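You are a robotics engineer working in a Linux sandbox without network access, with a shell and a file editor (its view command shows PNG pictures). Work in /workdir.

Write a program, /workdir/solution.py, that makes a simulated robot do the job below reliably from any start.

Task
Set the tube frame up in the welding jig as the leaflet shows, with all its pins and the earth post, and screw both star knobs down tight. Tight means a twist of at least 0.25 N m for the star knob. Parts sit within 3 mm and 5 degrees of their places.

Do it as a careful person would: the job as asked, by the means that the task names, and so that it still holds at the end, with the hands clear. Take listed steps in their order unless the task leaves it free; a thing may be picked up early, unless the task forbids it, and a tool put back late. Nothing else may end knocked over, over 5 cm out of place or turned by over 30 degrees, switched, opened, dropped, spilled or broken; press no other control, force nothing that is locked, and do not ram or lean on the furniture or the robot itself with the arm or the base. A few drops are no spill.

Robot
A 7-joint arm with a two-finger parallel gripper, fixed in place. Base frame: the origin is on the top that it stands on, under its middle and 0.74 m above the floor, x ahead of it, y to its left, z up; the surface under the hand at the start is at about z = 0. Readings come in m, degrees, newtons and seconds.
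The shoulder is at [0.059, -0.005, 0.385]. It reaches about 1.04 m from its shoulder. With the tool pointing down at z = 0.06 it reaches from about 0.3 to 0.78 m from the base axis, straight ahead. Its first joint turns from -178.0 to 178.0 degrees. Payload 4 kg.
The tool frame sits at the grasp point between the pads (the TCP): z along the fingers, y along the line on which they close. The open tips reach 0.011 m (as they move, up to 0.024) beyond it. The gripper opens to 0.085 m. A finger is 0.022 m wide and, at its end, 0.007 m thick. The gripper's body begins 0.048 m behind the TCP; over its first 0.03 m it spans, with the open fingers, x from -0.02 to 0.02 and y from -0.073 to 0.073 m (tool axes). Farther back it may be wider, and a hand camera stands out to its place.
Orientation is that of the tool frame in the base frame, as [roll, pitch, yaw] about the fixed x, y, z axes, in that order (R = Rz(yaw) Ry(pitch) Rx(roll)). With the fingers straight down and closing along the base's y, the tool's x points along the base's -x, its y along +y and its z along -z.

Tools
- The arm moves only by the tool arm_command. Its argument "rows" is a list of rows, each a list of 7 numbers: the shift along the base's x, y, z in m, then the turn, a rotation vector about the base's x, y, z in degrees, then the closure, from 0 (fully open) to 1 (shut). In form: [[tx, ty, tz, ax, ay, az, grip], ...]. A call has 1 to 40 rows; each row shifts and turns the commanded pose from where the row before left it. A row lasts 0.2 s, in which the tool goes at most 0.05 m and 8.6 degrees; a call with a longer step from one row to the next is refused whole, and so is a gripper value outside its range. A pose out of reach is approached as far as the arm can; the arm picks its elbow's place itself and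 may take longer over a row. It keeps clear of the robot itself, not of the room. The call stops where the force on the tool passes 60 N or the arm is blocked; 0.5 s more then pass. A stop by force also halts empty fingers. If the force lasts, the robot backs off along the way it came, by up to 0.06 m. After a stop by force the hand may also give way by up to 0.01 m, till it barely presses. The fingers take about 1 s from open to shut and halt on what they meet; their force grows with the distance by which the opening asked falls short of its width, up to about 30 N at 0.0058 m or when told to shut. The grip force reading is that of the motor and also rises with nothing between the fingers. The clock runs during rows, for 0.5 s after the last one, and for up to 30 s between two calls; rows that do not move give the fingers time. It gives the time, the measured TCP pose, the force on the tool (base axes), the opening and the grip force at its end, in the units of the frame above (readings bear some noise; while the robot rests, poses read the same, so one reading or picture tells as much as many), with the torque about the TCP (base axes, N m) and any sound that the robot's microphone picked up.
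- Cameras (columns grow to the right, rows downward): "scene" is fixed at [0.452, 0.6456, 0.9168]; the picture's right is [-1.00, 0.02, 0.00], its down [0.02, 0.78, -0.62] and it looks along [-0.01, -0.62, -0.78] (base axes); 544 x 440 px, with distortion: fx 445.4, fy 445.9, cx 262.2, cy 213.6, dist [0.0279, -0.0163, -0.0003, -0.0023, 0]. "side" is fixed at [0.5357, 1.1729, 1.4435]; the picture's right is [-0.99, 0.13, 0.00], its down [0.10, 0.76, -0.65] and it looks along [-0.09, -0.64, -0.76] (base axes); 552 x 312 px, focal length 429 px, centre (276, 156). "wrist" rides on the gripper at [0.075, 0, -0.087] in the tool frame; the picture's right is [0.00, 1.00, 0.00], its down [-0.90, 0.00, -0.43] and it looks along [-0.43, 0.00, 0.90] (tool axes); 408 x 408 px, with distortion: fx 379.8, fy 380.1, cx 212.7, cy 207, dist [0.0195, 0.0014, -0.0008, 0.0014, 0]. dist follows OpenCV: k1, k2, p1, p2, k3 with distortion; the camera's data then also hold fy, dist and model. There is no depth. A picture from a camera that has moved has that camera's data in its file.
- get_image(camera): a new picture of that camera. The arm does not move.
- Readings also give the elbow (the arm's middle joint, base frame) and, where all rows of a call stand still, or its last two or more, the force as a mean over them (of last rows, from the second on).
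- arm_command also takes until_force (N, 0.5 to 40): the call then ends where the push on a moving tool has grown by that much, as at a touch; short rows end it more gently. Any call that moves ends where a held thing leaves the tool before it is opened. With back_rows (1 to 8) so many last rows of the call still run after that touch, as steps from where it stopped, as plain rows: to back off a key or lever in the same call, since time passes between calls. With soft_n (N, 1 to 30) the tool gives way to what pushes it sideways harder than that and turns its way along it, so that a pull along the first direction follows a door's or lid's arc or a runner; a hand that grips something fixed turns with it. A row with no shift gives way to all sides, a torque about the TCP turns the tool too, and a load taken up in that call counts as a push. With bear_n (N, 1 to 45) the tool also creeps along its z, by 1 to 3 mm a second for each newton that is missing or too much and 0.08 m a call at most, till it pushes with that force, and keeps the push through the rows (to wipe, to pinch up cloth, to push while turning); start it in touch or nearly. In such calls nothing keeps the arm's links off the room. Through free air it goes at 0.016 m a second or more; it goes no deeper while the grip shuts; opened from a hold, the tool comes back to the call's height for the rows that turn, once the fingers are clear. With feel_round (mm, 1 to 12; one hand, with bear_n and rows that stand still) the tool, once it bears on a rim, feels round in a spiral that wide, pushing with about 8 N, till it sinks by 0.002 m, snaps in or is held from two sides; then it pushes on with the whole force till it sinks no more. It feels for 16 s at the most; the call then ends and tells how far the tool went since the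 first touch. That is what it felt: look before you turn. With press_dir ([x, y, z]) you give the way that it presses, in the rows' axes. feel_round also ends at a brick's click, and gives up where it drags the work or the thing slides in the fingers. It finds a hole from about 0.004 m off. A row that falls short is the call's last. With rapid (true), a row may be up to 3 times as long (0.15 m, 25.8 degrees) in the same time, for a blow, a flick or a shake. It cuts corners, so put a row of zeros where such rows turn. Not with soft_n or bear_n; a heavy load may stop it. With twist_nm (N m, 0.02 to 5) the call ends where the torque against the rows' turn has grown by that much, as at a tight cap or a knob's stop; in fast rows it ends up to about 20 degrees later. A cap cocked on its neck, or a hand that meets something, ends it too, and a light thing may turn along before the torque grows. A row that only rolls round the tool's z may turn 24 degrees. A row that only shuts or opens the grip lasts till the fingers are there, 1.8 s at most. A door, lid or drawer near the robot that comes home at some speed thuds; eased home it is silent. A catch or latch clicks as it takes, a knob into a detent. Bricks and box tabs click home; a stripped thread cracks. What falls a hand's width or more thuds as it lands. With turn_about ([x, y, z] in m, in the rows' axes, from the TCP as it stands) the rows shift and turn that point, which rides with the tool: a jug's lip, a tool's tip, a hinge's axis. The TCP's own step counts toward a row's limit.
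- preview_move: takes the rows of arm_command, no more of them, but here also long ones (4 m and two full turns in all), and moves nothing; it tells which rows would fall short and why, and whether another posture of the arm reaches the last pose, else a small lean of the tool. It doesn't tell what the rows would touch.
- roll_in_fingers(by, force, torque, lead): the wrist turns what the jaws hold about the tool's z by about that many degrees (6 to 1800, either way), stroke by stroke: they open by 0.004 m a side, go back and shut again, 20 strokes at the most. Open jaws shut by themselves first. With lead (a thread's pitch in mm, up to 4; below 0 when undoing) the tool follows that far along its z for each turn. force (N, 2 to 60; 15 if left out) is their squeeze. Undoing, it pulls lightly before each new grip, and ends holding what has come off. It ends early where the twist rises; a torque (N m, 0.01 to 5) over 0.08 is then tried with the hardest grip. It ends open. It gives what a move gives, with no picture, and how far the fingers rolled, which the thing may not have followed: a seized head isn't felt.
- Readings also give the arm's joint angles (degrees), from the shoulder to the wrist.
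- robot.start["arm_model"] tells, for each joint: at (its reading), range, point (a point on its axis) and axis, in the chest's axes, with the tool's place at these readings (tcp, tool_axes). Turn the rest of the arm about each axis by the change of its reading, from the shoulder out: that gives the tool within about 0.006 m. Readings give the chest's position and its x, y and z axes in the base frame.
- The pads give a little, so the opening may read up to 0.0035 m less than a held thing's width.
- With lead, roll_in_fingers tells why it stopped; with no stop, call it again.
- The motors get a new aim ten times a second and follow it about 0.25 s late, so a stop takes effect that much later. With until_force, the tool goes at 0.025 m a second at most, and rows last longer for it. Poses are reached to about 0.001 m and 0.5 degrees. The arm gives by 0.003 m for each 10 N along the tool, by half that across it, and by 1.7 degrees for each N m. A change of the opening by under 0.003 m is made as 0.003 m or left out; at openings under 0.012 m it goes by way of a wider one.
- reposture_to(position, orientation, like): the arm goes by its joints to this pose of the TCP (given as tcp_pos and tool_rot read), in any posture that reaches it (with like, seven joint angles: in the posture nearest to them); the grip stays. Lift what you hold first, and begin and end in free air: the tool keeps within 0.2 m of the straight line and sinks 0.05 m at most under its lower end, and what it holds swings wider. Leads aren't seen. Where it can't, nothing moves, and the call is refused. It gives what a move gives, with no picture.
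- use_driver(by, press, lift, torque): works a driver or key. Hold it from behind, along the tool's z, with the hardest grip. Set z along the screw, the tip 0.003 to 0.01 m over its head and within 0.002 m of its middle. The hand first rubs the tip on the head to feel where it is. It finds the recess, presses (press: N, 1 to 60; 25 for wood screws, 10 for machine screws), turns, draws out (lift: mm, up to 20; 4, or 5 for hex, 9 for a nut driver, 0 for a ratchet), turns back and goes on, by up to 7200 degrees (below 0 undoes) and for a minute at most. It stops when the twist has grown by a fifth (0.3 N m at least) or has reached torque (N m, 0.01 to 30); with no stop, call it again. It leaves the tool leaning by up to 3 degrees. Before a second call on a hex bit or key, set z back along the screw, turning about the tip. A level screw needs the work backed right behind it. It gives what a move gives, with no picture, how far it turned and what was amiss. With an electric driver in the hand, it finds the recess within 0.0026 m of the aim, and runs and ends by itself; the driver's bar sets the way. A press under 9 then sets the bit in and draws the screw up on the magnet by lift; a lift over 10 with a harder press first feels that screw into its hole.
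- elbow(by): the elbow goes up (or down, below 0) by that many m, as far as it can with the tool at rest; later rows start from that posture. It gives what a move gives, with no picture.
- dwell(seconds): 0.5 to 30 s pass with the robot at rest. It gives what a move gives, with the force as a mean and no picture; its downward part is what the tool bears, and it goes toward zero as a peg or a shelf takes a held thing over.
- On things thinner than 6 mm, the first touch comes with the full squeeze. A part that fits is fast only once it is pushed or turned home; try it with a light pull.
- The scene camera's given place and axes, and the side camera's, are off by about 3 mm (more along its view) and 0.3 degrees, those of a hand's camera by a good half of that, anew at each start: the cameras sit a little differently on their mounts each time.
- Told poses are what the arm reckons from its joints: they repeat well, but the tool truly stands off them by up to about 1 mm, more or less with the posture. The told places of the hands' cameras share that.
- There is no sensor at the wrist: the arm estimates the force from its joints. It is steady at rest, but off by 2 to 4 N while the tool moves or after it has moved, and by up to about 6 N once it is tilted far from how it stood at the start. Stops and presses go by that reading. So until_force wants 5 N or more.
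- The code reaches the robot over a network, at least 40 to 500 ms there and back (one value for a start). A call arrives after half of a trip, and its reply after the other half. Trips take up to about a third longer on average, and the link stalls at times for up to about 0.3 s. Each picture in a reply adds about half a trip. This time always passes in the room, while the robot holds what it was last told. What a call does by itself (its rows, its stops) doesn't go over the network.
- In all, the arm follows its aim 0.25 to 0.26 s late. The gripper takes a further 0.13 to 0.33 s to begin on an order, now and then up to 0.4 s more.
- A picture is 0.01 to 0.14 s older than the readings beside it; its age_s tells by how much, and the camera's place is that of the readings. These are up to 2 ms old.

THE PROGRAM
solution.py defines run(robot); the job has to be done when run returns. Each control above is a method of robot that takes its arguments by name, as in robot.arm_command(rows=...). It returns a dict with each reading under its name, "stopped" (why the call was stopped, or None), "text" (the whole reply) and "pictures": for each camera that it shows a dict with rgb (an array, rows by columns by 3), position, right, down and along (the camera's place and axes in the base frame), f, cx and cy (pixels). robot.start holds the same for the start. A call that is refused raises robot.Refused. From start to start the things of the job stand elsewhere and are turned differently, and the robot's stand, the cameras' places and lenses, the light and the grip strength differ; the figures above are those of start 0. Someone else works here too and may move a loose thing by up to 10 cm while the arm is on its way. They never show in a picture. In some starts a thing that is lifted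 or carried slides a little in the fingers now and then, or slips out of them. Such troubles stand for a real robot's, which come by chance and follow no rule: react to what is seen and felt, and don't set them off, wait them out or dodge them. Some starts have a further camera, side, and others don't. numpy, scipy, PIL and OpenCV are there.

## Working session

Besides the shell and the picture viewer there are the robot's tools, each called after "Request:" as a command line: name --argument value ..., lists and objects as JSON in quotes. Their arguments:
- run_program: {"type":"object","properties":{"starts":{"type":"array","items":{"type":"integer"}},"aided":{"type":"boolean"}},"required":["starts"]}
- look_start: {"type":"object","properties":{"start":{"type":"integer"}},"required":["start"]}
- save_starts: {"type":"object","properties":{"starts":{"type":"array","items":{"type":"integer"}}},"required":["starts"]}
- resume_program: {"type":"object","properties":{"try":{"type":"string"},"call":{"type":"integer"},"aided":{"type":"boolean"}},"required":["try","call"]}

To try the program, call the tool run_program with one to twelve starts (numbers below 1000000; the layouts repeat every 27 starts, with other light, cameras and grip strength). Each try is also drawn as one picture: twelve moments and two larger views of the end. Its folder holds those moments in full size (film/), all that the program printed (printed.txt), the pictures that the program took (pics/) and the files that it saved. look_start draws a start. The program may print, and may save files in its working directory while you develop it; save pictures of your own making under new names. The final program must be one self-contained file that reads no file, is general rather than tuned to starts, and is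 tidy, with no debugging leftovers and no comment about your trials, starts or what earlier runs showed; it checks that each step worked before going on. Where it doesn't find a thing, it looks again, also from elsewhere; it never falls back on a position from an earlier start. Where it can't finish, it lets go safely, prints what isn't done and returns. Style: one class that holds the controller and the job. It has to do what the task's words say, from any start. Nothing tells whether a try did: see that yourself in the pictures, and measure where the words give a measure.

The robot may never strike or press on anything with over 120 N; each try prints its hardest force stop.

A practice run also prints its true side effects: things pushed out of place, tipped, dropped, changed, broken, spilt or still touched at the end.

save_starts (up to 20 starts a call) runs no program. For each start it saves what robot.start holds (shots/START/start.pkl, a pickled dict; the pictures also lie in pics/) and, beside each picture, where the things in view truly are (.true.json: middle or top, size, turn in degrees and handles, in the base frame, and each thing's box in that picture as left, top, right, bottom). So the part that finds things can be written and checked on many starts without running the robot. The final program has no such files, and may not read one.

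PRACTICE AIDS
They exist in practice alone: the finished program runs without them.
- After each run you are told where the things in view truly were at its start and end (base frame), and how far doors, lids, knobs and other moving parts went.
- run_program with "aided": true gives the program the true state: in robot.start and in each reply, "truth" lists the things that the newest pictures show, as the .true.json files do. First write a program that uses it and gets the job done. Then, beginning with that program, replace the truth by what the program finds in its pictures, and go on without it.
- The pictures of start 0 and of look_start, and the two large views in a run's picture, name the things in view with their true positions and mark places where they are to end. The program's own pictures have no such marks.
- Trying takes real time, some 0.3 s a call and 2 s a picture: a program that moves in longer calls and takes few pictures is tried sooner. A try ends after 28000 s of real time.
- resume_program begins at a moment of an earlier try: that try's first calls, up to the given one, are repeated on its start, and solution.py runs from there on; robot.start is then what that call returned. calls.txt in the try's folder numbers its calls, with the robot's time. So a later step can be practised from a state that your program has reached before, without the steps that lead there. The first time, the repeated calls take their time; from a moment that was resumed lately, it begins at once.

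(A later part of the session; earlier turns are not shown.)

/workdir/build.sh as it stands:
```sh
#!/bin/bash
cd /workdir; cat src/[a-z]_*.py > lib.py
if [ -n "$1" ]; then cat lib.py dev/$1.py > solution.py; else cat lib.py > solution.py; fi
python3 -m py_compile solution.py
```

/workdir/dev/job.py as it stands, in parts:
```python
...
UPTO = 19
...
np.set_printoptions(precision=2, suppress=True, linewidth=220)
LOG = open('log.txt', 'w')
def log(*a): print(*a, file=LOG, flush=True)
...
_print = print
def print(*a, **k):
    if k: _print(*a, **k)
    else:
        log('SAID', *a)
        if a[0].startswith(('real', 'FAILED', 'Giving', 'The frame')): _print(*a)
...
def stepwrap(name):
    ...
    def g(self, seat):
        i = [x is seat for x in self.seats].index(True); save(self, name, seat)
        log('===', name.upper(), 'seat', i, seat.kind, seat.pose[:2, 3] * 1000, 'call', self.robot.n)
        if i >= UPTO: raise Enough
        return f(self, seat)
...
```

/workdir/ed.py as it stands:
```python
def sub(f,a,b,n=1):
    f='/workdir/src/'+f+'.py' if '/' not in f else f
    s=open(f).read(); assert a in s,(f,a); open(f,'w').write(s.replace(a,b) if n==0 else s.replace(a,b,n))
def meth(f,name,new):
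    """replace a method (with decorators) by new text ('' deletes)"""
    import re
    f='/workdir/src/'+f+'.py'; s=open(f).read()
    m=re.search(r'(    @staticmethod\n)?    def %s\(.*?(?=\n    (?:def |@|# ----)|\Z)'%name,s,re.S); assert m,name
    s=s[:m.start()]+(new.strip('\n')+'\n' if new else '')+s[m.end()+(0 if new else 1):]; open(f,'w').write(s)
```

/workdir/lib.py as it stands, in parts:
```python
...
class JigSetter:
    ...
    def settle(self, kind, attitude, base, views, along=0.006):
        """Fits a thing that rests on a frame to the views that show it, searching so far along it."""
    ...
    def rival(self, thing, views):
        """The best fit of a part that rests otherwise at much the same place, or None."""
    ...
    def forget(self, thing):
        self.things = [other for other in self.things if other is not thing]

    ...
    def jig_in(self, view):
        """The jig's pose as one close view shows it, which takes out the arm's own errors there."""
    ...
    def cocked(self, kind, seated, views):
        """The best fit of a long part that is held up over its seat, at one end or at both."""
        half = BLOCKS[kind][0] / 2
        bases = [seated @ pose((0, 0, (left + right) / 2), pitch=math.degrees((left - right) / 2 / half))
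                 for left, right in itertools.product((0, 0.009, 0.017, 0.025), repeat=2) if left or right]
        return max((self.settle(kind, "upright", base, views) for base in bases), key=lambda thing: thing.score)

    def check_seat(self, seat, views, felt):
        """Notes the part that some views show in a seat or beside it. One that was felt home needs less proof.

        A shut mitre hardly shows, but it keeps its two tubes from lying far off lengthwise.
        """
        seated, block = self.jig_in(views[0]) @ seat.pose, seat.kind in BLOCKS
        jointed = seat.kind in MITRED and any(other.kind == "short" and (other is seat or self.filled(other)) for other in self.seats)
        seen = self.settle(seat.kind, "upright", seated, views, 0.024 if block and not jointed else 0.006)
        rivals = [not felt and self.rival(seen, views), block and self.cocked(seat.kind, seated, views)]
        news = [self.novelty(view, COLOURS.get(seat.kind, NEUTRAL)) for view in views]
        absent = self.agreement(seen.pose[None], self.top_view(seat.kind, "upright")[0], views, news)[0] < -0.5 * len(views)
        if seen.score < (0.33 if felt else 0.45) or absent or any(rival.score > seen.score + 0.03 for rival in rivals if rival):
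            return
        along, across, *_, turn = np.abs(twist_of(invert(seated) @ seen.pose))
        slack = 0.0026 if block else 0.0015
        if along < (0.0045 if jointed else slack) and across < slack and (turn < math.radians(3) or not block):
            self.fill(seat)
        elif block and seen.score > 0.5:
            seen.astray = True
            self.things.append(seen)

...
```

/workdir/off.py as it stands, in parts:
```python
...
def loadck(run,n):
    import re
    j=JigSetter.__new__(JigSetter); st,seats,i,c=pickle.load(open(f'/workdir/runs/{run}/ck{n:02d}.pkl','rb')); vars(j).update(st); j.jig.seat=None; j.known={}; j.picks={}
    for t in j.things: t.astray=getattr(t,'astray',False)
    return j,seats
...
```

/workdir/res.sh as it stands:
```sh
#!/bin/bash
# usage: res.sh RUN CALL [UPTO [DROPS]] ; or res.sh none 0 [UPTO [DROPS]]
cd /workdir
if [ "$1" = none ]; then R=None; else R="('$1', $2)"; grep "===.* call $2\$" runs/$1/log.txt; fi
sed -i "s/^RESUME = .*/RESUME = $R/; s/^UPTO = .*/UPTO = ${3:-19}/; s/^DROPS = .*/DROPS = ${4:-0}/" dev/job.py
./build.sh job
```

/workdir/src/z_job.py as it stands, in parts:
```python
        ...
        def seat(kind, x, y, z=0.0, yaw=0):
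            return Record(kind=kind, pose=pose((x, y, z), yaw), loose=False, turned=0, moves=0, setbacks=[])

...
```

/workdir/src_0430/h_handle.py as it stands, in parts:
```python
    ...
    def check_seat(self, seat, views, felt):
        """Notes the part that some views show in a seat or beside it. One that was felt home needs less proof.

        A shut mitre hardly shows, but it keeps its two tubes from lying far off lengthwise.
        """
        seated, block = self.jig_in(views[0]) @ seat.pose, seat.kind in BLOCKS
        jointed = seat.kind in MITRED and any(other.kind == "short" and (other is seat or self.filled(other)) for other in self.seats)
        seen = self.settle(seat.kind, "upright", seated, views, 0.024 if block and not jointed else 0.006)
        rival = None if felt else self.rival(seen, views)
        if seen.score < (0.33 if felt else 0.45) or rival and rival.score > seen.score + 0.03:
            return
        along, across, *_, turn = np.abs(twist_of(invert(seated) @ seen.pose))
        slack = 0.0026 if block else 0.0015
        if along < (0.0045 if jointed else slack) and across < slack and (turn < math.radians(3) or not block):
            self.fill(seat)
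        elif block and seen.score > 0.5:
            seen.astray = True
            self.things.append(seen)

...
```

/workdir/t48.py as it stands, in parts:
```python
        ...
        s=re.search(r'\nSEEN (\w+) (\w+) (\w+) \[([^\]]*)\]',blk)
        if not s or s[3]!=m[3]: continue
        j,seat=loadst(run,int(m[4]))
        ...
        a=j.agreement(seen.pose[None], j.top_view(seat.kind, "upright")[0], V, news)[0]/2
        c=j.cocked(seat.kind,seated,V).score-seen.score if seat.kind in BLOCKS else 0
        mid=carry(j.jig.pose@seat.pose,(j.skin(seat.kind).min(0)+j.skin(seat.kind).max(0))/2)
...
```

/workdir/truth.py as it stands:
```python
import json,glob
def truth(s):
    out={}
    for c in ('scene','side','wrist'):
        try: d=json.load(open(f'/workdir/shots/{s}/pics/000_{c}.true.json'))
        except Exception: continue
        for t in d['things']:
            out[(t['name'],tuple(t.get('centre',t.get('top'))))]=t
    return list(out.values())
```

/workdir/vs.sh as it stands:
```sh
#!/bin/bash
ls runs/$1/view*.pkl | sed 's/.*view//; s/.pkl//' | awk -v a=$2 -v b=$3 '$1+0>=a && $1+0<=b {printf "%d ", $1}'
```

View /workdir/v/a.png

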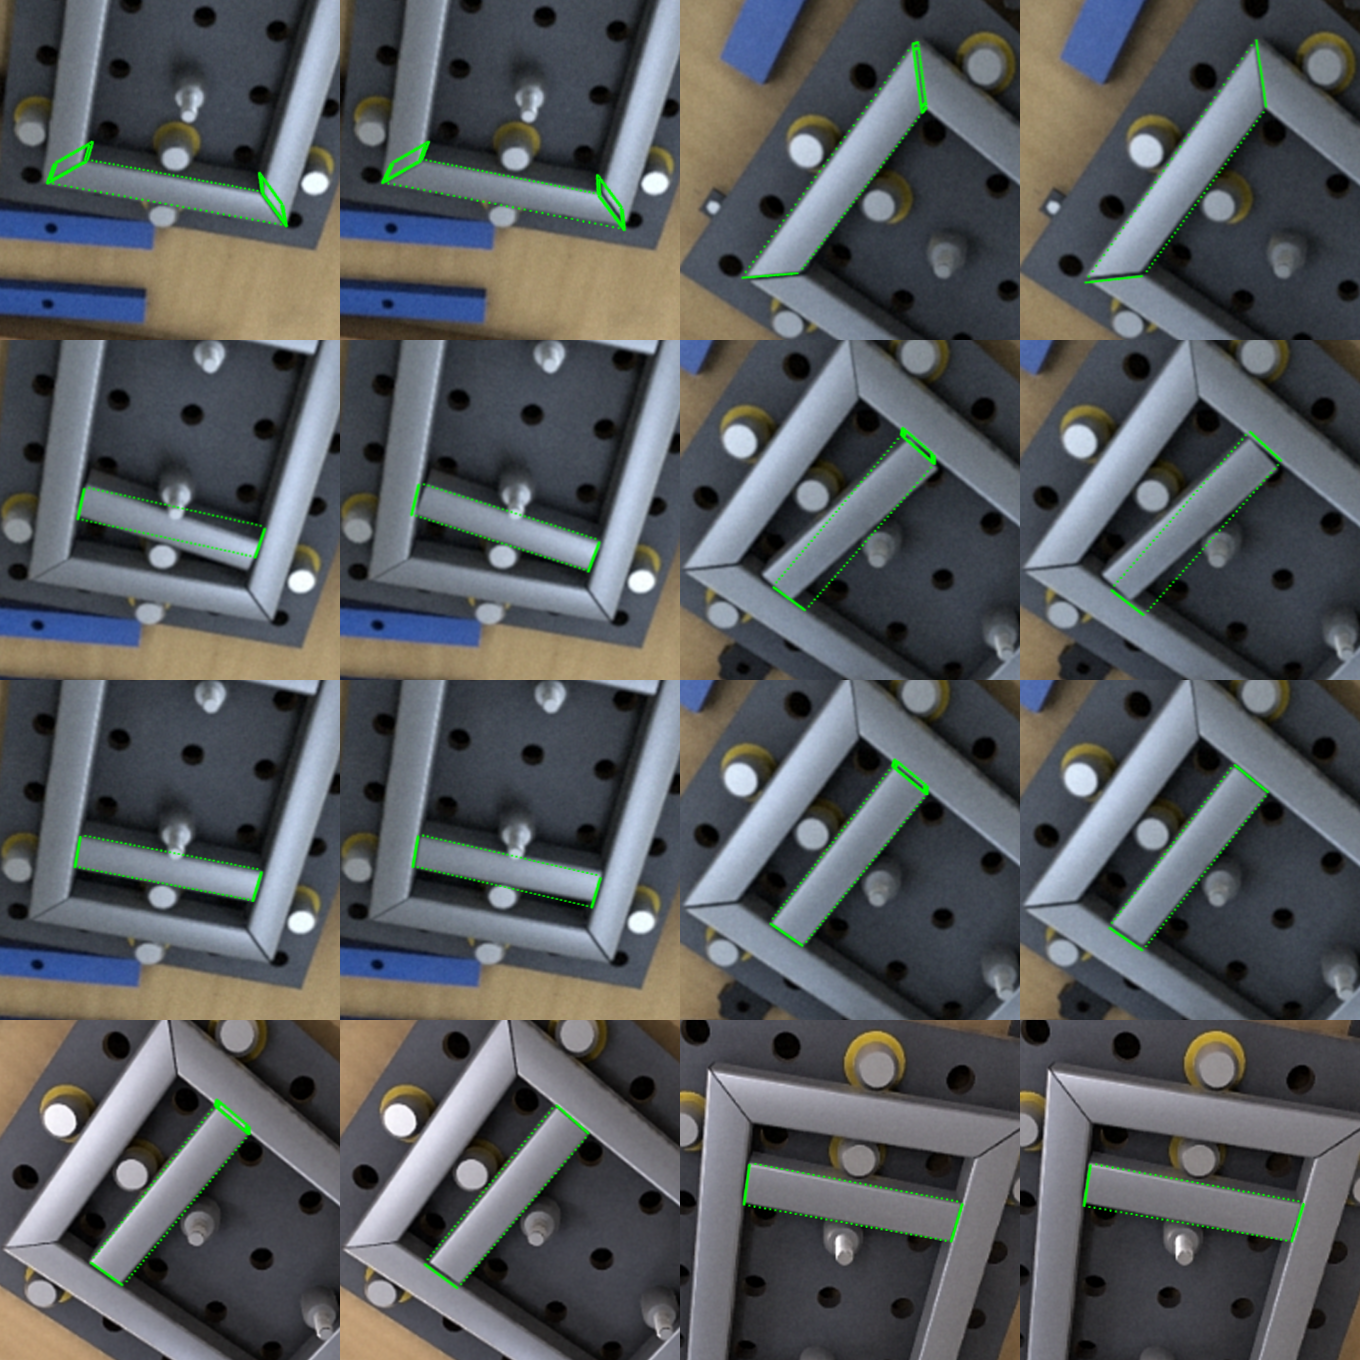

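```bash
cd /workdir && python3 - <<'E'
from ed import *
sub('h_handle','(0, 0.009, 0.017, 0.025)','(0, 0.016, 0.024)')
sub('h_handle','''        rivals = [not felt and self.rival(seen, views), block and self.cocked(seat.kind, seated, views)]
''','''        rival = None if felt else self.rival(seen, views)
        needed = max(0.33 if felt else 0.45, rival.score - 0.03 if rival else 0,
                     self.cocked(seat.kind, seated, views) - 0.07 if block else 0)
''')
sub('h_handle','''        if seen.score < (0.33 if felt else 0.45) or absent or any(rival.score > seen.score + 0.03 for rival in rivals if rival):''','''        if absent or seen.score < needed:''')
sub('h_handle','''"""The best fit of a long part that''','''"""The score of the best fit of a long part that''')
sub('h_handle','''max((self.settle(kind, "upright", base, views) for base in bases), key=lambda thing: thing.score)''','''max(self.settle(kind, "upright", base, views).score for base in bases)''')
E
./build.sh; sed -i 's/j.cocked(seat.kind,seated,V).score-/j.cocked(seat.kind,seated,V)-/; s/if not s or s\[3\]!=m\[3\]: continue/if not s or s[3]!=m[3] or m[3] not in BLOCKS: continue/' t48.py
cat > t50.py <<'E'
from off import *
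import sys
for r in sorted(glob.glob('runs/025_*'))[int(sys.argv[1])::2]:
    out=[]
    for ck in range(9,17):
        try: j,seats=loadck(r[5:],ck)
        except Exception: continue
        V=j.references; 
        for v in V: v.slopes=v.classes=None; v.rgb=v.rgb.astype(np.float32)
        t=[t for t in j.things if t.seat][-1]; j.forget(t); seated=j.jig_in(V[0])@t.seat.pose
        s=j.settle(t.kind,'upright',seated,V); out.append('%s %.2f %+.2f'%(t.kind[0],s.score,j.cocked(t.kind,seated,V)-s.score))
    print(r[9:],' | '.join(out))
E
export OMP_NUM_THREADS=1; (python3 t48.py 0 027 > /tmp/a 2>&1 & python3 t48.py 1 027 > /tmp/b 2>&1; wait); cat /tmp/a /tmp/b | awk '$8>0.0 && $7>-0.5'; (python3 t50.py 0 > /tmp/a 2>&1 & python3 t50.py 1 > /tmp/b 2>&1; wait); cat /tmp/a /tmp/b
```

```text
32 303 long unfelt False 0.19 -0.49 0.01 -14.0 -35.0 0.0 90
32 514 cross unfelt True 0.56 0.82 0.18 1.0 0.0 11.0 11
32 537 cross unfelt False 0.45 0.71 0.04 3.0 -1.0 14.0 134
32 556 cross unfelt False 0.42 0.68 0.11 3.0 -1.0 14.0 134
32 576 cross unfelt False 0.42 0.67 0.12 3.0 -1.0 14.0 134
32 596 cross unfelt False 0.44 0.73 0.08 3.0 -1.0 14.0 134
36 329 long unfelt False 0.22 0.04 0.01 -53.0 3.0 0.0 0
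40 439 short felt True 0.56 0.65 0.11 2.0 -0.0 15.0 168
31 684 cross unfelt False 0.52 0.84 0.13 0.0 0.0 0.0 0
33 296 long unfelt False 0.25 0.22 0.05 1.0 -18.0 0.0 0
33 346 long unfelt False 0.22 -0.47 0.02 -1.0 26.0 0.0 0
42 513 cross unfelt True 0.62 0.72 0.11 -0.0 2.0 12.0 12
42 584 bar unfelt False 0.32 0.28 0.15 -0.0 0.0 8.0 9
44 757 short unfelt True 0.54 0.48 0.11 0.0 0.0 13.0 168
start0 l 0.65 -0.06 | l 0.65 -0.10 | s 0.65 -0.16 | s 0.75 -0.23 | c 0.78 -0.07 | c 0.79 -0.09 | b 0.78 -0.18 | b 0.77 -0.20
start11 l 0.66 -0.12 | l 0.63 -0.15 | s 0.72 -0.21 | s 0.63 -0.21 | c 0.72 -0.18 | c 0.77 -0.19 | b 0.66 -0.18 | b 0.67 -0.17
start20 l 0.73 -0.12 | l 0.64 -0.12 | s 0.73 -0.20 | s 0.64 -0.18 | c 0.73 -0.17 | c 0.76 -0.14 | b 0.70 -0.17 | b 0.69 -0.12
start25 l 0.70 -0.10 | l 0.66 -0.14 | s 0.79 -0.20 | s 0.65 -0.17 | c 0.77 -0.19 | c 0.77 -0.15 | b 0.70 -0.16 | b 0.68 -0.14
start3 l 0.65 -0.09 | l 0.64 -0.13 | s 0.70 -0.20 | s 0.56 -0.09 | c 0.74 -0.11 | c 0.73 -0.07 | b 0.71 -0.13 | b 0.71 -0.13
start7 l 0.70 -0.08 | l 0.68 -0.11 | s 0.70 -0.19 | s 0.68 -0.18 | c 0.79 -0.19 | c 0.78 -0.12 | b 0.73 -0.17 | b 0.72 -0.15
start10 l 0.68 -0.13 | l 0.64 -0.14 | s 0.62 -0.13 | s 0.61 -0.14 | c 0.74 -0.21 | c 0.72 -0.12 | b 0.68 -0.18 | b 0.68 -0.14
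start14 l 0.65 -0.09 | l 0.65 -0.13 | s 0.64 -0.16 | s 0.63 -0.19 | c 0.77 -0.12 | c 0.76 -0.09 | b 0.73 -0.15 | b 0.73 -0.12
start22 l 0.46 -0.06 | l 0.63 -0.14 | s 0.73 -0.22
start26 l 0.69 -0.10 | l 0.64 -0.11 | s 0.68 -0.16 | s 0.72 -0.20 | c 0.73 -0.14 | c 0.80 -0.14 | b 0.70 -0.16 | b 0.71 -0.16
start4 l 0.69 -0.06 | l 0.64 -0.18 | s 0.73 -0.23 | s 0.67 -0.18 | c 0.72 -0.08 | c 0.72 -0.07 | b 0.71 -0.17 | b 0.68 -0.14
start8 l 0.65 -0.10 | l 0.64 -0.12 | s 0.73 -0.32 | s 0.67 -0.20 | c 0.73 -0.09 | c 0.73 -0.07 | b 0.71 -0.18 | b 0.72 -0.12
```

```bash
cd /workdir && python3 - <<'E'
from ed import *
sub('h_handle','views) - 0.07 if block','views) - 0.04 if block')
sub('/workdir/dev/job.py',"if i >= UPTO: raise Enough","if i >= UPTO or time.time() - T0 > CAP or len(seat.setbacks) > 9: log('SAID', 'CUT'); _print('CUT at seat', i); raise Enough")
sub('/workdir/dev/job.py',"LOG = open","T0, CAP = time.time(), 4500\nLOG = open")
E
./res.sh none 0 19 2; df -h /workdir | tail -1
```

```text
/dev/vda        252G   14G   68G  17% /
```

Request:
run_program --starts '[28,32,33,34,35,37,38,39,40,42,43,44]' --aided true

```text
start 28: the program ran to its end; ended at 1566 s after 594 calls; force stops 0; side effects: none; picture: runs/032_start28/film.png
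truly, at the start (base frame, m): short mitred tube middle [0.218, -0.34, 0.013], turned -39.0 degrees; long mitred tube middle [0.296, -0.08, 0.013], turned 10.0 degrees; cross tube middle [0.328, -0.319, 0.013], turned -86.0 degrees; clamp bar middle [0.352, 0.367, 0.006], turned 4.0 degrees; short mitred tube middle [0.602, -0.329, 0.013], turned -174.0 degrees; long mitred tube middle [0.325, -0.15, 0.013], turned 0.0 degrees; cross tube middle [0.455, -0.238, 0.013], turned -118.0 degrees; clamp bar middle [0.545, 0.46, 0.006], turned -152.0 degrees; stop pin middle [0.322, 0.425, 0.02], turned 141.0 degrees; stop pin middle [0.226, 0.446, 0.02], turned 3.0 degrees; stop pin middle [0.124, 0.342, 0.02], turned 69.0 degrees; stop pin middle [0.222, 0.397, 0.02], turned -32.0 degrees; stop pin middle [0.272, 0.647, 0.02], turned -95.0 degrees; stop pin middle [0.374, 0.438, 0.02], turned 106.0 degrees; stop pin middle [0.036, 0.523, 0.02], turned -116.0 degrees; stop pin middle [0.412, 0.198, 0.02], turned -52.0 degrees
truly, at the end (base frame, m): short mitred tube middle [0.273, 0.025, 0.053], turned -1.0 degrees; long mitred tube middle [0.344, 0.153, 0.053], turned 90.0 degrees; cross tube middle [0.328, -0.319, 0.013], turned -86.0 degrees; clamp bar middle [0.352, 0.367, 0.006], turned 4.0 degrees; short mitred tube middle [0.602, -0.329, 0.013], turned -174.0 degrees; long mitred tube middle [-0.012, 0.421, 0.013], turned 100.0 degrees; cross tube middle [0.455, -0.238, 0.013], turned -118.0 degrees; clamp bar middle [0.545, 0.46, 0.006], turned -152.0 degrees; stop pin middle [0.37, 0.25, 0.042], turned 124.0 degrees; stop pin middle [0.27, 0.05, 0.042], turned -12.0 degrees; stop pin middle [0.17, 0.05, 0.042], turned -11.0 degrees; stop pin middle [0.37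, 0.05, 0.042], turned -104.0 degrees; stop pin middle [0.27, 0.25, 0.042], turned -125.0 degrees; stop pin middle [0.27, 0.0, 0.042], turned 56.0 degrees; stop pin middle [0.27, 0.3, 0.042], turned -146.0 degrees; stop pin middle [0.17, 0.25, 0.042], turned 34.0 degrees
Giving up: the long did not get to its place.
real 2035 calls 594

start 32: the program ran to its end; ended at 2788 s after 1099 calls; force stops 0; side effects: none; picture: runs/032_start32/film.png
truly, at the start (base frame, m): short mitred tube middle [0.288, -0.281, 0.013], turned -166.0 degrees; long mitred tube middle [0.267, -0.132, 0.013], turned 2.0 degrees; cross tube middle [0.506, -0.347, 0.013], turned 80.0 degrees; clamp bar middle [0.48, 0.247, 0.006], turned -78.0 degrees; short mitred tube middle [0.335, -0.408, 0.013], turned -36.0 degrees; long mitred tube middle [0.348, -0.206, 0.013], turned 0.0 degrees; cross tube middle [0.575, -0.18, 0.013], turned 9.0 degrees; clamp bar middle [0.297, 0.371, 0.006], turned 1.0 degrees; stop pin middle [0.625, 0.386, 0.02], turned -29.0 degrees; stop pin middle [0.151, 0.529, 0.02], turned 141.0 degrees; stop pin middle [0.161, 0.296, 0.02], turned 171.0 degrees; stop pin middle [0.233, 0.583, 0.02], turned 72.0 degrees; stop pin middle [0.582, 0.498, 0.02], turned 70.0 degrees; stop pin middle [0.588, 0.447, 0.02], turned 68.0 degrees; stop pin middle [0.569, 0.392, 0.02], turned 178.0 degrees; stop pin middle [0.358, 0.409, 0.012], turned -2.0 degrees
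truly, at the end (base frame, m): short mitred tube middle [0.322, 0.225, 0.053], turned -180.0 degrees; long mitred tube middle [0.245, 0.099, 0.053], turned 91.0 degrees; cross tube middle [0.32, 0.175, 0.053], turned 180.0 degrees; clamp bar middle [0.32, 0.15, 0.071], turned 0.0 degrees; short mitred tube middle [0.32, -0.026, 0.053], turned 1.0 degrees; long mitred tube middle [0.396, 0.1, 0.053], turned 90.0 degrees; cross tube middle [0.321, 0.025, 0.053], turned 1.0 degrees; clamp bar middle [0.321, 0.05, 0.071], turned 0.0 degrees; stop pin middle [0.42, 0.0, 0.042], turned -79.0 degrees; stop pin middle [0.32, 0.0, 0.042], turned 34.0 degrees; stop pin middle [0.22, 0.0, 0.042], turned 147.0 degrees; stop pin middle [0.32, -0.05, 0.042], turned -11.0 degrees; stop pin middle [0.32, 0.2, 0.042], turned -145.0 degrees; stop pin middle [0.42, 0.201, 0.042], turned 11.0 degrees; stop pin middle [0.22, 0.2, 0.042], turned 169.0 degrees; stop pin middle [0.32, 0.25, 0.042], turned 124.0 degrees
The frame is set up and clamped.
real 3597 calls 1098

start 33: the program ran to its end; ended at 1579 s after 566 calls; force stops 0; side effects: none; picture: runs/032_start33/film.png
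truly, at the start (base frame, m): short mitred tube middle [0.064, -0.291, 0.013], turned -42.0 degrees; long mitred tube middle [0.163, -0.213, 0.013], turned -39.0 degrees; cross tube middle [0.281, -0.446, 0.013], turned -136.0 degrees; clamp bar middle [0.55, 0.055, 0.006], turned -45.0 degrees; short mitred tube middle [0.031, -0.328, 0.013], turned -45.0 degrees; long mitred tube middle [0.167, -0.319, 0.013], turned -46.0 degrees; cross tube middle [-0.014, -0.457, 0.013], turned 61.0 degrees; clamp bar middle [0.556, 0.138, 0.006], turned -37.0 degrees; stop pin middle [0.57, 0.431, 0.02], turned -126.0 degrees; stop pin middle [0.504, -0.12, 0.02], turned 83.0 degrees; stop pin middle [0.443, 0.188, 0.02], turned 87.0 degrees; stop pin middle [0.424, 0.37, 0.02], turned -55.0 degrees; stop pin middle [0.707, 0.303, 0.02], turned -39.0 degrees; stop pin middle [0.792, 0.108, 0.02], turned -49.0 degrees; stop pin middle [0.777, 0.002, 0.02], turned -99.0 degrees; stop pin middle [0.766, 0.228, 0.02], turned -146.0 degrees
truly, at the end (base frame, m): short mitred tube middle [0.242, -0.135, 0.053], turned -46.0 degrees; long mitred tube middle [0.387, -0.103, 0.053], turned 45.0 degrees; cross tube middle [0.281, -0.446, 0.013], turned -136.0 degrees; clamp bar middle [0.55, 0.055, 0.006], turned -45.0 degrees; short mitred tube middle [0.031, -0.328, 0.013], turned -45.0 degrees; long mitred tube middle [0.345, 0.361, 0.013], turned 51.0 degrees; cross tube middle [-0.014, -0.457, 0.013], turned 61.0 degrees; clamp bar middle [0.556, 0.138, 0.006], turned -37.0 degrees; stop pin middle [0.226, -0.156, 0.042], turned -169.0 degrees; stop pin middle [0.191, -0.049, 0.042], turned 56.0 degrees; stop pin middle [0.438, 0.057, 0.042], turned 149.0 degrees; stop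 pin middle [0.332, 0.092, 0.042], turned -84.0 degrees; stop pin middle [0.262, -0.12, 0.042], turned 34.0 degrees; stop pin middle [0.474, -0.05, 0.042], turned -58.0 degrees; stop pin middle [0.332, -0.191, 0.042], turned -124.0 degrees; stop pin middle [0.403, 0.021, 0.042], turned -101.0 degrees
Giving up: the long did not get to its place.
real 1981 calls 566

start 34: the program ran to its end; ended at 836 s after 337 calls; force stops 0; side effects: none; picture: runs/032_start34/film.png
truly, at the start (base frame, m): short mitred tube middle [0.379, -0.233, 0.013], turned 117.0 degrees; long mitred tube middle [0.349, -0.026, 0.013], turned -7.0 degrees; cross tube middle [0.634, -0.184, 0.013], turned -168.0 degrees; clamp bar middle [0.466, 0.344, 0.006], turned 89.0 degrees; short mitred tube middle [0.195, -0.236, 0.013], turned -89.0 degrees; long mitred tube middle [0.353, -0.106, 0.013], turned 1.0 degrees; cross tube middle [0.57, -0.323, 0.013], turned -19.0 degrees; clamp bar middle [0.057, 0.414, 0.006], turned 72.0 degrees; stop pin middle [0.22, 0.406, 0.02], turned 52.0 degrees; stop pin middle [0.542, 0.689, 0.02], turned 2.0 degrees; stop pin middle [0.363, 0.673, 0.02], turned -168.0 degrees; stop pin middle [0.46, 0.558, 0.026], turned -83.0 degrees; stop pin middle [0.535, 0.563, 0.02], turned 37.0 degrees; stop pin middle [0.365, 0.515, 0.02], turned -37.0 degrees; stop pin middle [0.387, 0.394, 0.02], turned -170.0 degrees; stop pin middle [0.525, 0.491, 0.02], turned 26.0 degrees
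truly, at the end (base frame, m): short mitred tube middle [0.379, -0.233, 0.013], turned 117.0 degrees; long mitred tube middle [0.349, -0.026, 0.013], turned -7.0 degrees; cross tube middle [0.634, -0.184, 0.013], turned -168.0 degrees; clamp bar middle [0.466, 0.344, 0.006], turned 89.0 degrees; short mitred tube middle [0.195, -0.236, 0.013], turned -89.0 degrees; long mitred tube middle [0.353, -0.106, 0.013], turned 1.0 degrees; cross tube middle [0.57, -0.323, 0.013], turned -19.0 degrees; clamp bar middle [0.057, 0.414, 0.006], turned 72.0 degrees; stop pin middle [0.22, 0.1, 0.042], turned 7.0 degrees; stop pin middle [0.32, 0.3, 0.042], turned 3.0 degrees; stop pin middle [0.42, 0.3, 0.042], turned 178.0 degrees; stop pin middle [0.32, 0.05, 0.042], turned -128.0 degrees; stop pin middle [0.338, 0.47, 0.02], turned -155.0 degrees; stop pin middle [0.22, 0.3, 0.042], turned -34.0 degrees; stop pin middle [0.32, 0.1, 0.042], turned -118.0 degrees; stop pin middle [0.42, 0.1, 0.042], turned 4.0 degrees
Giving up: the pin did not get to its place.
real 1210 calls 334

start 35: the program ran to its end; ended at 2891 s after 986 calls; force stops 0; side effects: none; picture: runs/032_start35/film.png
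truly, at the start (base frame, m): short mitred tube middle [0.13, -0.357, 0.013], turned -49.0 degrees; long mitred tube middle [0.175, -0.234, 0.013], turned -41.0 degrees; cross tube middle [-0.01, -0.236, 0.013], turned 105.0 degrees; clamp bar middle [0.593, 0.082, 0.006], turned -45.0 degrees; short mitred tube middle [0.107, -0.434, 0.013], turned -43.0 degrees; long mitred tube middle [0.146, -0.291, 0.013], turned -46.0 degrees; cross tube middle [0.335, -0.494, 0.013], turned 67.0 degrees; clamp bar middle [0.797, 0.002, 0.006], turned 179.0 degrees; stop pin middle [0.314, 0.198, 0.02], turned 146.0 degrees; stop pin middle [0.325, 0.068, 0.02], turned -26.0 degrees; stop pin middle [0.399, 0.157, 0.02], turned -87.0 degrees; stop pin middle [0.578, 0.344, 0.02], turned -113.0 degrees; stop pin middle [0.53, 0.031, 0.012], turned -161.0 degrees; stop pin middle [0.441, 0.222, 0.02], turned 163.0 degrees; stop pin middle [0.713, 0.325, 0.02], turned 142.0 degrees; stop pin middle [0.556, -0.107, 0.02], turned -92.0 degrees
truly, at the end (base frame, m): short mitred tube middle [0.278, -0.173, 0.053], turned -45.0 degrees; long mitred tube middle [0.419, -0.14, 0.053], turned 45.0 degrees; cross tube middle [0.314, -0.137, 0.053], turned 135.0 degrees; clamp bar middle [0.402, -0.05, 0.071], turned -46.0 degrees; short mitred tube middle [0.456, 0.004, 0.053], turned 136.0 degrees; long mitred tube middle [0.313, -0.032, 0.053], turned 45.0 degrees; cross tube middle [0.421, -0.032, 0.053], turned 136.0 degrees; clamp bar middle [0.332, -0.121, 0.071], turned 133.0 degrees; stop pin middle [0.368, -0.226, 0.042], turned 56.0 degrees; stop pin middle [0.261, -0.191, 0.042], turned -27.0 degrees; stop pin middle [0.367, 0.056, 0.042], turned -121.0 degrees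; stop pin middle [0.509, -0.085, 0.042], turned -162.0 degrees; stop pin middle [0.474, 0.021, 0.042], turned -56.0 degrees; stop pin middle [0.439, -0.014, 0.042], turned -33.0 degrees; stop pin middle [0.297, -0.156, 0.042], turned 102.0 degrees; stop pin middle [0.226, -0.084, 0.042], turned -77.0 degrees
The frame is set up and clamped.
real 3755 calls 985

start 37: the program ran to its end; ended at 3018 s after 1025 calls; force stops 0; side effects: none; picture: runs/032_start37/film.png
truly, at the start (base frame, m): short mitred tube middle [0.122, -0.247, 0.013], turned 97.0 degrees; long mitred tube middle [0.253, -0.073, 0.013], turned -4.0 degrees; cross tube middle [0.411, -0.279, 0.013], turned -101.0 degrees; clamp bar middle [0.335, 0.374, 0.006], turned -6.0 degrees; short mitred tube middle [0.277, -0.387, 0.013], turned -116.0 degrees; long mitred tube middle [0.316, -0.148, 0.013], turned 3.0 degrees; cross tube middle [0.496, -0.21, 0.013], turned 99.0 degrees; clamp bar middle [0.325, 0.451, 0.006], turned 13.0 degrees; stop pin middle [0.608, 0.456, 0.02], turned 59.0 degrees; stop pin middle [0.114, 0.544, 0.02], turned 126.0 degrees; stop pin middle [0.362, 0.659, 0.02], turned 174.0 degrees; stop pin middle [0.292, 0.671, 0.02], turned 141.0 degrees; stop pin middle [0.176, 0.557, 0.02], turned 75.0 degrees; stop pin middle [0.413, 0.3, 0.02], turned -130.0 degrees; stop pin middle [0.101, 0.466, 0.02], turned -5.0 degrees; stop pin middle [0.2, 0.688, 0.02], turned -141.0 degrees
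truly, at the end (base frame, m): short mitred tube middle [0.27, 0.025, 0.053], turned 0.0 degrees; long mitred tube middle [0.194, 0.149, 0.053], turned -90.0 degrees; cross tube middle [0.27, 0.225, 0.053], turned 0.0 degrees; clamp bar middle [0.27, 0.101, 0.071], turned 1.0 degrees; short mitred tube middle [0.271, 0.275, 0.053], turned -180.0 degrees; long mitred tube middle [0.346, 0.151, 0.053], turned 90.0 degrees; cross tube middle [0.27, 0.075, 0.053], turned 180.0 degrees; clamp bar middle [0.27, 0.201, 0.071], turned 0.0 degrees; stop pin middle [0.37, 0.05, 0.042], turned 11.0 degrees; stop pin middle [0.17, 0.25, 0.042], turned 101.0 degrees; stop pin middle [0.37, 0.25, 0.042], turned 169.0 degrees; stop pin middle [0.27, 0.05, 0.042], turned -144.0 degrees; stop pin middle [0.27, 0.3, 0.042], turned -64.0 degrees; stop pin middle [0.27, 0.25, 0.042], turned -96.0 degrees; stop pin middle [0.17, 0.05, 0.042], turned -56.0 degrees; stop pin middle [0.27, 0.0, 0.042], turned -141.0 degrees
The frame is set up and clamped.
real 3715 calls 1025

start 38: the program ran to its end; ended at 2813 s after 1017 calls; force stops 0; side effects: jig rung1 was dropped, not set down; jig pin2 was dropped, not set down; jig long0 was dropped, not set down; jig pin0 was dropped, not set down; picture: runs/032_start38/film.png
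truly, at the start (base frame, m): short mitred tube middle [0.271, -0.226, 0.013], turned -2.0 degrees; long mitred tube middle [0.369, -0.08, 0.013], turned -2.0 degrees; cross tube middle [0.426, -0.296, 0.013], turned 110.0 degrees; clamp bar middle [0.474, 0.615, 0.006], turned -178.0 degrees; short mitred tube middle [0.291, -0.371, 0.013], turned -145.0 degrees; long mitred tube middle [0.356, -0.143, 0.013], turned 3.0 degrees; cross tube middle [0.578, -0.286, 0.013], turned 156.0 degrees; clamp bar middle [0.538, 0.47, 0.006], turned 85.0 degrees; stop pin middle [0.519, 0.673, 0.02], turned -3.0 degrees; stop pin middle [0.16, 0.322, 0.02], turned 19.0 degrees; stop pin middle [0.316, 0.38, 0.02], turned 122.0 degrees; stop pin middle [0.195, 0.427, 0.02], turned 133.0 degrees; stop pin middle [0.333, 0.604, 0.02], turned 42.0 degrees; stop pin middle [0.096, 0.514, 0.02], turned -170.0 degrees; stop pin middle [0.103, 0.563, 0.02], turned -60.0 degrees; stop pin middle [0.201, 0.56, 0.02], turned 19.0 degrees
truly, at the end (base frame, m): short mitred tube middle [0.321, 0.025, 0.053], turned 0.0 degrees; long mitred tube middle [0.244, 0.15, 0.053], turned -90.0 degrees; cross tube middle [0.321, 0.075, 0.053], turned 180.0 degrees; clamp bar middle [0.32, 0.2, 0.071], turned -180.0 degrees; short mitred tube middle [0.32, 0.276, 0.053], turned 180.0 degrees; long mitred tube middle [0.396, 0.149, 0.053], turned 90.0 degrees; cross tube middle [0.321, 0.226, 0.053], turned 180.0 degrees; clamp bar middle [0.32, 0.099, 0.071], turned -1.0 degrees; stop pin middle [0.32, 0.3, 0.042], turned -29.0 degrees; stop pin middle [0.22, 0.05, 0.042], turned 4.0 degrees; stop pin middle [0.32, 0.0, 0.042], turned -117.0 degrees; stop pin middle [0.32, 0.25, 0.042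], turned 53.0 degrees; stop pin middle [0.42, 0.25, 0.042], turned -16.0 degrees; stop pin middle [0.42, 0.05, 0.042], turned 101.0 degrees; stop pin middle [0.32, 0.05, 0.042], turned -120.0 degrees; stop pin middle [0.22, 0.25, 0.042], turned 53.0 degrees
The frame is set up and clamped.
real 3555 calls 1015

start 39: the program ran to its end; ended at 2344 s after 942 calls; force stops 0; side effects: none; picture: runs/032_start39/film.png
truly, at the start (base frame, m): short mitred tube middle [0.24, -0.548, 0.013], turned 64.0 degrees; long mitred tube middle [0.123, -0.239, 0.013], turned -40.0 degrees; cross tube middle [-0.075, -0.478, 0.013], turned 144.0 degrees; clamp bar middle [0.667, -0.064, 0.006], turned -24.0 degrees; short mitred tube middle [0.02, -0.417, 0.013], turned -42.0 degrees; long mitred tube middle [0.097, -0.374, 0.013], turned -38.0 degrees; cross tube middle [0.03, -0.592, 0.013], turned -108.0 degrees; clamp bar middle [0.751, -0.004, 0.006], turned -32.0 degrees; stop pin middle [0.648, 0.266, 0.02], turned -111.0 degrees; stop pin middle [0.474, 0.052, 0.02], turned 5.0 degrees; stop pin middle [0.444, 0.334, 0.02], turned 10.0 degrees; stop pin middle [0.546, 0.113, 0.02], turned -169.0 degrees; stop pin middle [0.629, 0.319, 0.02], turned -104.0 degrees; stop pin middle [0.457, -0.132, 0.02], turned -92.0 degrees; stop pin middle [0.499, 0.426, 0.02], turned -1.0 degrees; stop pin middle [0.493, -0.082, 0.02], turned -173.0 degrees
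truly, at the end (base frame, m): short mitred tube middle [0.385, 0.004, 0.053], turned 134.0 degrees; long mitred tube middle [0.349, -0.139, 0.053], turned 44.0 degrees; cross tube middle [0.243, -0.138, 0.053], turned 135.0 degrees; clamp bar middle [0.261, -0.12, 0.071], turned -45.0 degrees; short mitred tube middle [0.209, -0.173, 0.053], turned -46.0 degrees; long mitred tube middle [0.244, -0.031, 0.053], turned -135.0 degrees; cross tube middle [0.35, -0.032, 0.053], turned -45.0 degrees; clamp bar middle [0.331, -0.05, 0.071], turned -45.0 degrees; stop pin middle [0.226, -0.155, 0.042], turned 170.0 degrees; stop pin middle [0.156, -0.085, 0.042], turned -34.0 degrees; stop pin middle [0.439, -0.085, 0.042], turned -56.0 degrees; stop pin middle [0.297, -0.226, 0.042], turned 100.0 degrees; stop pin middle [0.191, -0.191, 0.042], turned -146.0 degrees; stop pin middle [0.297, 0.057, 0.042], turned -34.0 degrees; stop pin middle [0.403, 0.021, 0.042], turned -123.0 degrees; stop pin middle [0.368, -0.014, 0.042], turned -125.0 degrees
The frame is set up and clamped.
real 3377 calls 941

start 40: the program ran to its end; ended at 3388 s after 1061 calls; force stops 0; side effects: none; picture: runs/032_start40/film.png
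truly, at the start (base frame, m): short mitred tube middle [0.188, -0.251, 0.013], turned 169.0 degrees; long mitred tube middle [0.253, -0.171, 0.013], turned -44.0 degrees; cross tube middle [0.276, -0.467, 0.013], turned -118.0 degrees; clamp bar middle [0.589, 0.133, 0.006], turned -44.0 degrees; short mitred tube middle [0.395, -0.49, 0.013], turned -142.0 degrees; long mitred tube middle [0.494, -0.122, 0.013], turned 34.0 degrees; cross tube middle [0.127, -0.354, 0.013], turned -45.0 degrees; clamp bar middle [0.564, 0.442, 0.006], turned 35.0 degrees; stop pin middle [0.777, 0.148, 0.02], turned -143.0 degrees; stop pin middle [0.814, 0.334, 0.02], turned 45.0 degrees; stop pin middle [0.675, 0.395, 0.02], turned -179.0 degrees; stop pin middle [0.753, 0.313, 0.02], turned 26.0 degrees; stop pin middle [0.719, 0.051, 0.02], turned -84.0 degrees; stop pin middle [0.674, 0.127, 0.02], turned -94.0 degrees; stop pin middle [0.631, 0.181, 0.02], turned -150.0 degrees; stop pin middle [0.873, 0.097, 0.02], turned 50.0 degrees
truly, at the end (base frame, m): short mitred tube middle [0.314, -0.068, 0.053], turned -45.0 degrees; long mitred tube middle [0.35, 0.075, 0.053], turned -135.0 degrees; cross tube middle [0.456, 0.074, 0.053], turned -45.0 degrees; clamp bar middle [0.438, 0.057, 0.071], turned -45.0 degrees; short mitred tube middle [0.491, 0.11, 0.053], turned 135.0 degrees; long mitred tube middle [0.458, -0.031, 0.053], turned 45.0 degrees; cross tube middle [0.35, -0.031, 0.053], turned -48.0 degrees; clamp bar middle [0.368, -0.014, 0.071], turned -45.0 degrees; stop pin middle [0.474, 0.092, 0.042], turned -34.0 degrees; stop pin middle [0.297, -0.085, 0.042], turned 79.0 degrees; stop pin middle [0.332, -0.049, 0.042], turned 170.0 degrees; stop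 pin middle [0.545, 0.021, 0.042], turned -11.0 degrees; stop pin middle [0.403, -0.12, 0.042], turned -79.0 degrees; stop pin middle [0.403, 0.163, 0.042], turned -79.0 degrees; stop pin middle [0.261, 0.022, 0.042], turned -169.0 degrees; stop pin middle [0.509, 0.128, 0.042], turned 79.0 degrees
CUT at seat 18
real 4503 calls 1061

start 42: the program ran to its end; ended at 1024 s after 366 calls; force stops 0; side effects: none; picture: runs/032_start42/film.png
truly, at the start (base frame, m): short mitred tube middle [0.221, -0.261, 0.013], turned 0.0 degrees; long mitred tube middle [0.336, -0.026, 0.013], turned 6.0 degrees; cross tube middle [0.409, -0.197, 0.013], turned -60.0 degrees; clamp bar middle [0.381, 0.416, 0.006], turned -2.0 degrees; short mitred tube middle [0.523, -0.231, 0.013], turned -78.0 degrees; long mitred tube middle [0.412, -0.107, 0.013], turned 1.0 degrees; cross tube middle [0.639, -0.265, 0.013], turned -50.0 degrees; clamp bar middle [0.587, 0.457, 0.006], turned -172.0 degrees; stop pin middle [0.382, 0.694, 0.02], turned 166.0 degrees; stop pin middle [0.095, 0.473, 0.02], turned -157.0 degrees; stop pin middle [0.048, 0.508, 0.02], turned -115.0 degrees; stop pin middle [0.503, 0.566, 0.02], turned 130.0 degrees; stop pin middle [0.081, 0.304, 0.02], turned 109.0 degrees; stop pin middle [0.306, 0.69, 0.02], turned -131.0 degrees; stop pin middle [0.443, 0.709, 0.02], turned -65.0 degrees; stop pin middle [0.607, 0.547, 0.02], turned 162.0 degrees
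truly, at the end (base frame, m): short mitred tube middle [0.221, -0.261, 0.013], turned 0.0 degrees; long mitred tube middle [0.336, -0.026, 0.013], turned 6.0 degrees; cross tube middle [0.409, -0.197, 0.013], turned -60.0 degrees; clamp bar middle [0.381, 0.416, 0.006], turned -2.0 degrees; short mitred tube middle [0.523, -0.231, 0.013], turned -78.0 degrees; long mitred tube middle [0.412, -0.107, 0.013], turned 1.0 degrees; cross tube middle [0.639, -0.265, 0.013], turned -50.0 degrees; clamp bar middle [0.587, 0.457, 0.006], turned -172.0 degrees; stop pin middle [0.32, 0.1, 0.042], turned 34.0 degrees; stop pin middle [0.166, 0.342, 0.02], turned 159.0 degrees; stop pin middle [0.32, 0.3, 0.042], turned -169.0 degrees; stop pin middle [0.22, 0.3, 0.042], turned -155.0 degrees; stop pin middle [0.22, 0.1, 0.042], turned 109.0 degrees; stop pin middle [0.42, 0.3, 0.042], turned -162.0 degrees; stop pin middle [0.32, 0.05, 0.042], turned -34.0 degrees; stop pin middle [0.42, 0.1, 0.042], turned 145.0 degrees
Giving up: the pin did not get to its place.
real 1653 calls 366

start 43: the program ran to its end; ended at 2099 s after 837 calls; force stops 0; side effects: jig long0 is still touched; picture: runs/032_start43/film.png
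truly, at the start (base frame, m): short mitred tube middle [0.097, -0.584, 0.013], turned -102.0 degrees; long mitred tube middle [0.203, -0.224, 0.013], turned -53.0 degrees; cross tube middle [0.323, -0.481, 0.013], turned -112.0 degrees; clamp bar middle [0.592, 0.023, 0.006], turned -42.0 degrees; short mitred tube middle [0.199, -0.334, 0.013], turned -53.0 degrees; long mitred tube middle [0.128, -0.37, 0.013], turned 141.0 degrees; cross tube middle [-0.032, -0.404, 0.013], turned 139.0 degrees; clamp bar middle [0.628, 0.062, 0.006], turned -45.0 degrees; stop pin middle [0.282, 0.159, 0.02], turned 54.0 degrees; stop pin middle [0.757, 0.256, 0.02], turned -150.0 degrees; stop pin middle [0.814, 0.093, 0.02], turned 20.0 degrees; stop pin middle [0.79, -0.002, 0.02], turned -163.0 degrees; stop pin middle [0.744, -0.112, 0.02], turned -18.0 degrees; stop pin middle [0.485, 0.225, 0.02], turned 17.0 degrees; stop pin middle [0.393, 0.155, 0.02], turned -141.0 degrees; stop pin middle [0.742, 0.015, 0.012], turned -136.0 degrees
truly, at the end (base frame, m): short mitred tube middle [0.097, -0.584, 0.013], turned -102.0 degrees; long mitred tube middle [0.419, -0.138, 0.151], turned 45.0 degrees; cross tube middle [0.323, -0.481, 0.013], turned -112.0 degrees; clamp bar middle [0.592, 0.023, 0.006], turned -42.0 degrees; short mitred tube middle [0.28, -0.175, 0.053], turned -46.0 degrees; long mitred tube middle [0.316, -0.031, 0.053], turned -135.0 degrees; cross tube middle [-0.032, -0.404, 0.013], turned 139.0 degrees; clamp bar middle [0.628, 0.062, 0.006], turned -45.0 degrees; stop pin middle [0.368, 0.057, 0.042], turned 39.0 degrees; stop pin middle [0.368, -0.227, 0.042], turned 170.0 degrees; stop pin middle [0.297, -0.156, 0.042], turned -79.0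 degrees; stop pin middle [0.438, -0.014, 0.042], turned 156.0 degrees; stop pin middle [0.509, -0.085, 0.042], turned -101.0 degrees; stop pin middle [0.261, -0.191, 0.042], turned 124.0 degrees; stop pin middle [0.226, -0.084, 0.042], turned 120.0 degrees; stop pin middle [0.474, 0.021, 0.042], turned -108.0 degrees
CUT at seat 8
real 2569 calls 833

start 44: the program ran to its end; ended at 3313 s after 1021 calls; force stops 0; side effects: none; picture: runs/032_start44/film.png
truly, at the start (base frame, m): short mitred tube middle [0.269, -0.249, 0.013], turned -146.0 degrees; long mitred tube middle [0.408, 0.056, 0.013], turned -1.0 degrees; cross tube middle [0.425, -0.123, 0.013], turned -105.0 degrees; clamp bar middle [0.398, 0.539, 0.006], turned -1.0 degrees; short mitred tube middle [0.284, -0.134, 0.013], turned 168.0 degrees; long mitred tube middle [0.291, -0.017, 0.013], turned -5.0 degrees; cross tube middle [0.627, 0.005, 0.013], turned 1.0 degrees; clamp bar middle [0.126, 0.732, 0.006], turned 159.0 degrees; stop pin middle [0.36, 0.488, 0.02], turned 73.0 degrees; stop pin middle [0.568, 0.75, 0.02], turned 155.0 degrees; stop pin middle [0.601, 0.608, 0.02], turned -101.0 degrees; stop pin middle [0.415, 0.777, 0.02], turned -8.0 degrees; stop pin middle [0.466, 0.599, 0.02], turned -153.0 degrees; stop pin middle [0.243, 0.577, 0.02], turned 128.0 degrees; stop pin middle [0.163, 0.46, 0.02], turned 56.0 degrees; stop pin middle [0.31, 0.488, 0.02], turned -122.0 degrees
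truly, at the end (base frame, m): short mitred tube middle [0.319, 0.174, 0.053], turned -1.0 degrees; long mitred tube middle [0.244, 0.303, 0.053], turned 90.0 degrees; cross tube middle [0.32, 0.375, 0.053], turned -180.0 degrees; clamp bar middle [0.32, 0.25, 0.071], turned 0.0 degrees; short mitred tube middle [0.346, 0.432, 0.053], turned 15.0 degrees; long mitred tube middle [0.395, 0.298, 0.053], turned 90.0 degrees; cross tube middle [0.32, 0.226, 0.053], turned 0.0 degrees; clamp bar middle [0.32, 0.35, 0.071], turned -180.0 degrees; stop pin middle [0.42, 0.4, 0.042], turned 33.0 degrees; stop pin middle [0.32, 0.4, 0.042], turned 169.0 degrees; stop pin middle [0.32, 0.15, 0.042], turned 101.0 degrees; stop pin middle [0.32, 0.2, 0.042], turned 33.0 degrees; stop pin middle [0.32, 0.451, 0.042], turned -102.0 degrees; stop pin middle [0.22, 0.2, 0.042], turned 103.0 degrees; stop pin middle [0.22, 0.4, 0.042], turned 34.0 degrees; stop pin middle [0.42, 0.201, 0.042], turned 169.0 degrees
CUT at seat 17
real 4635 calls 1021
```

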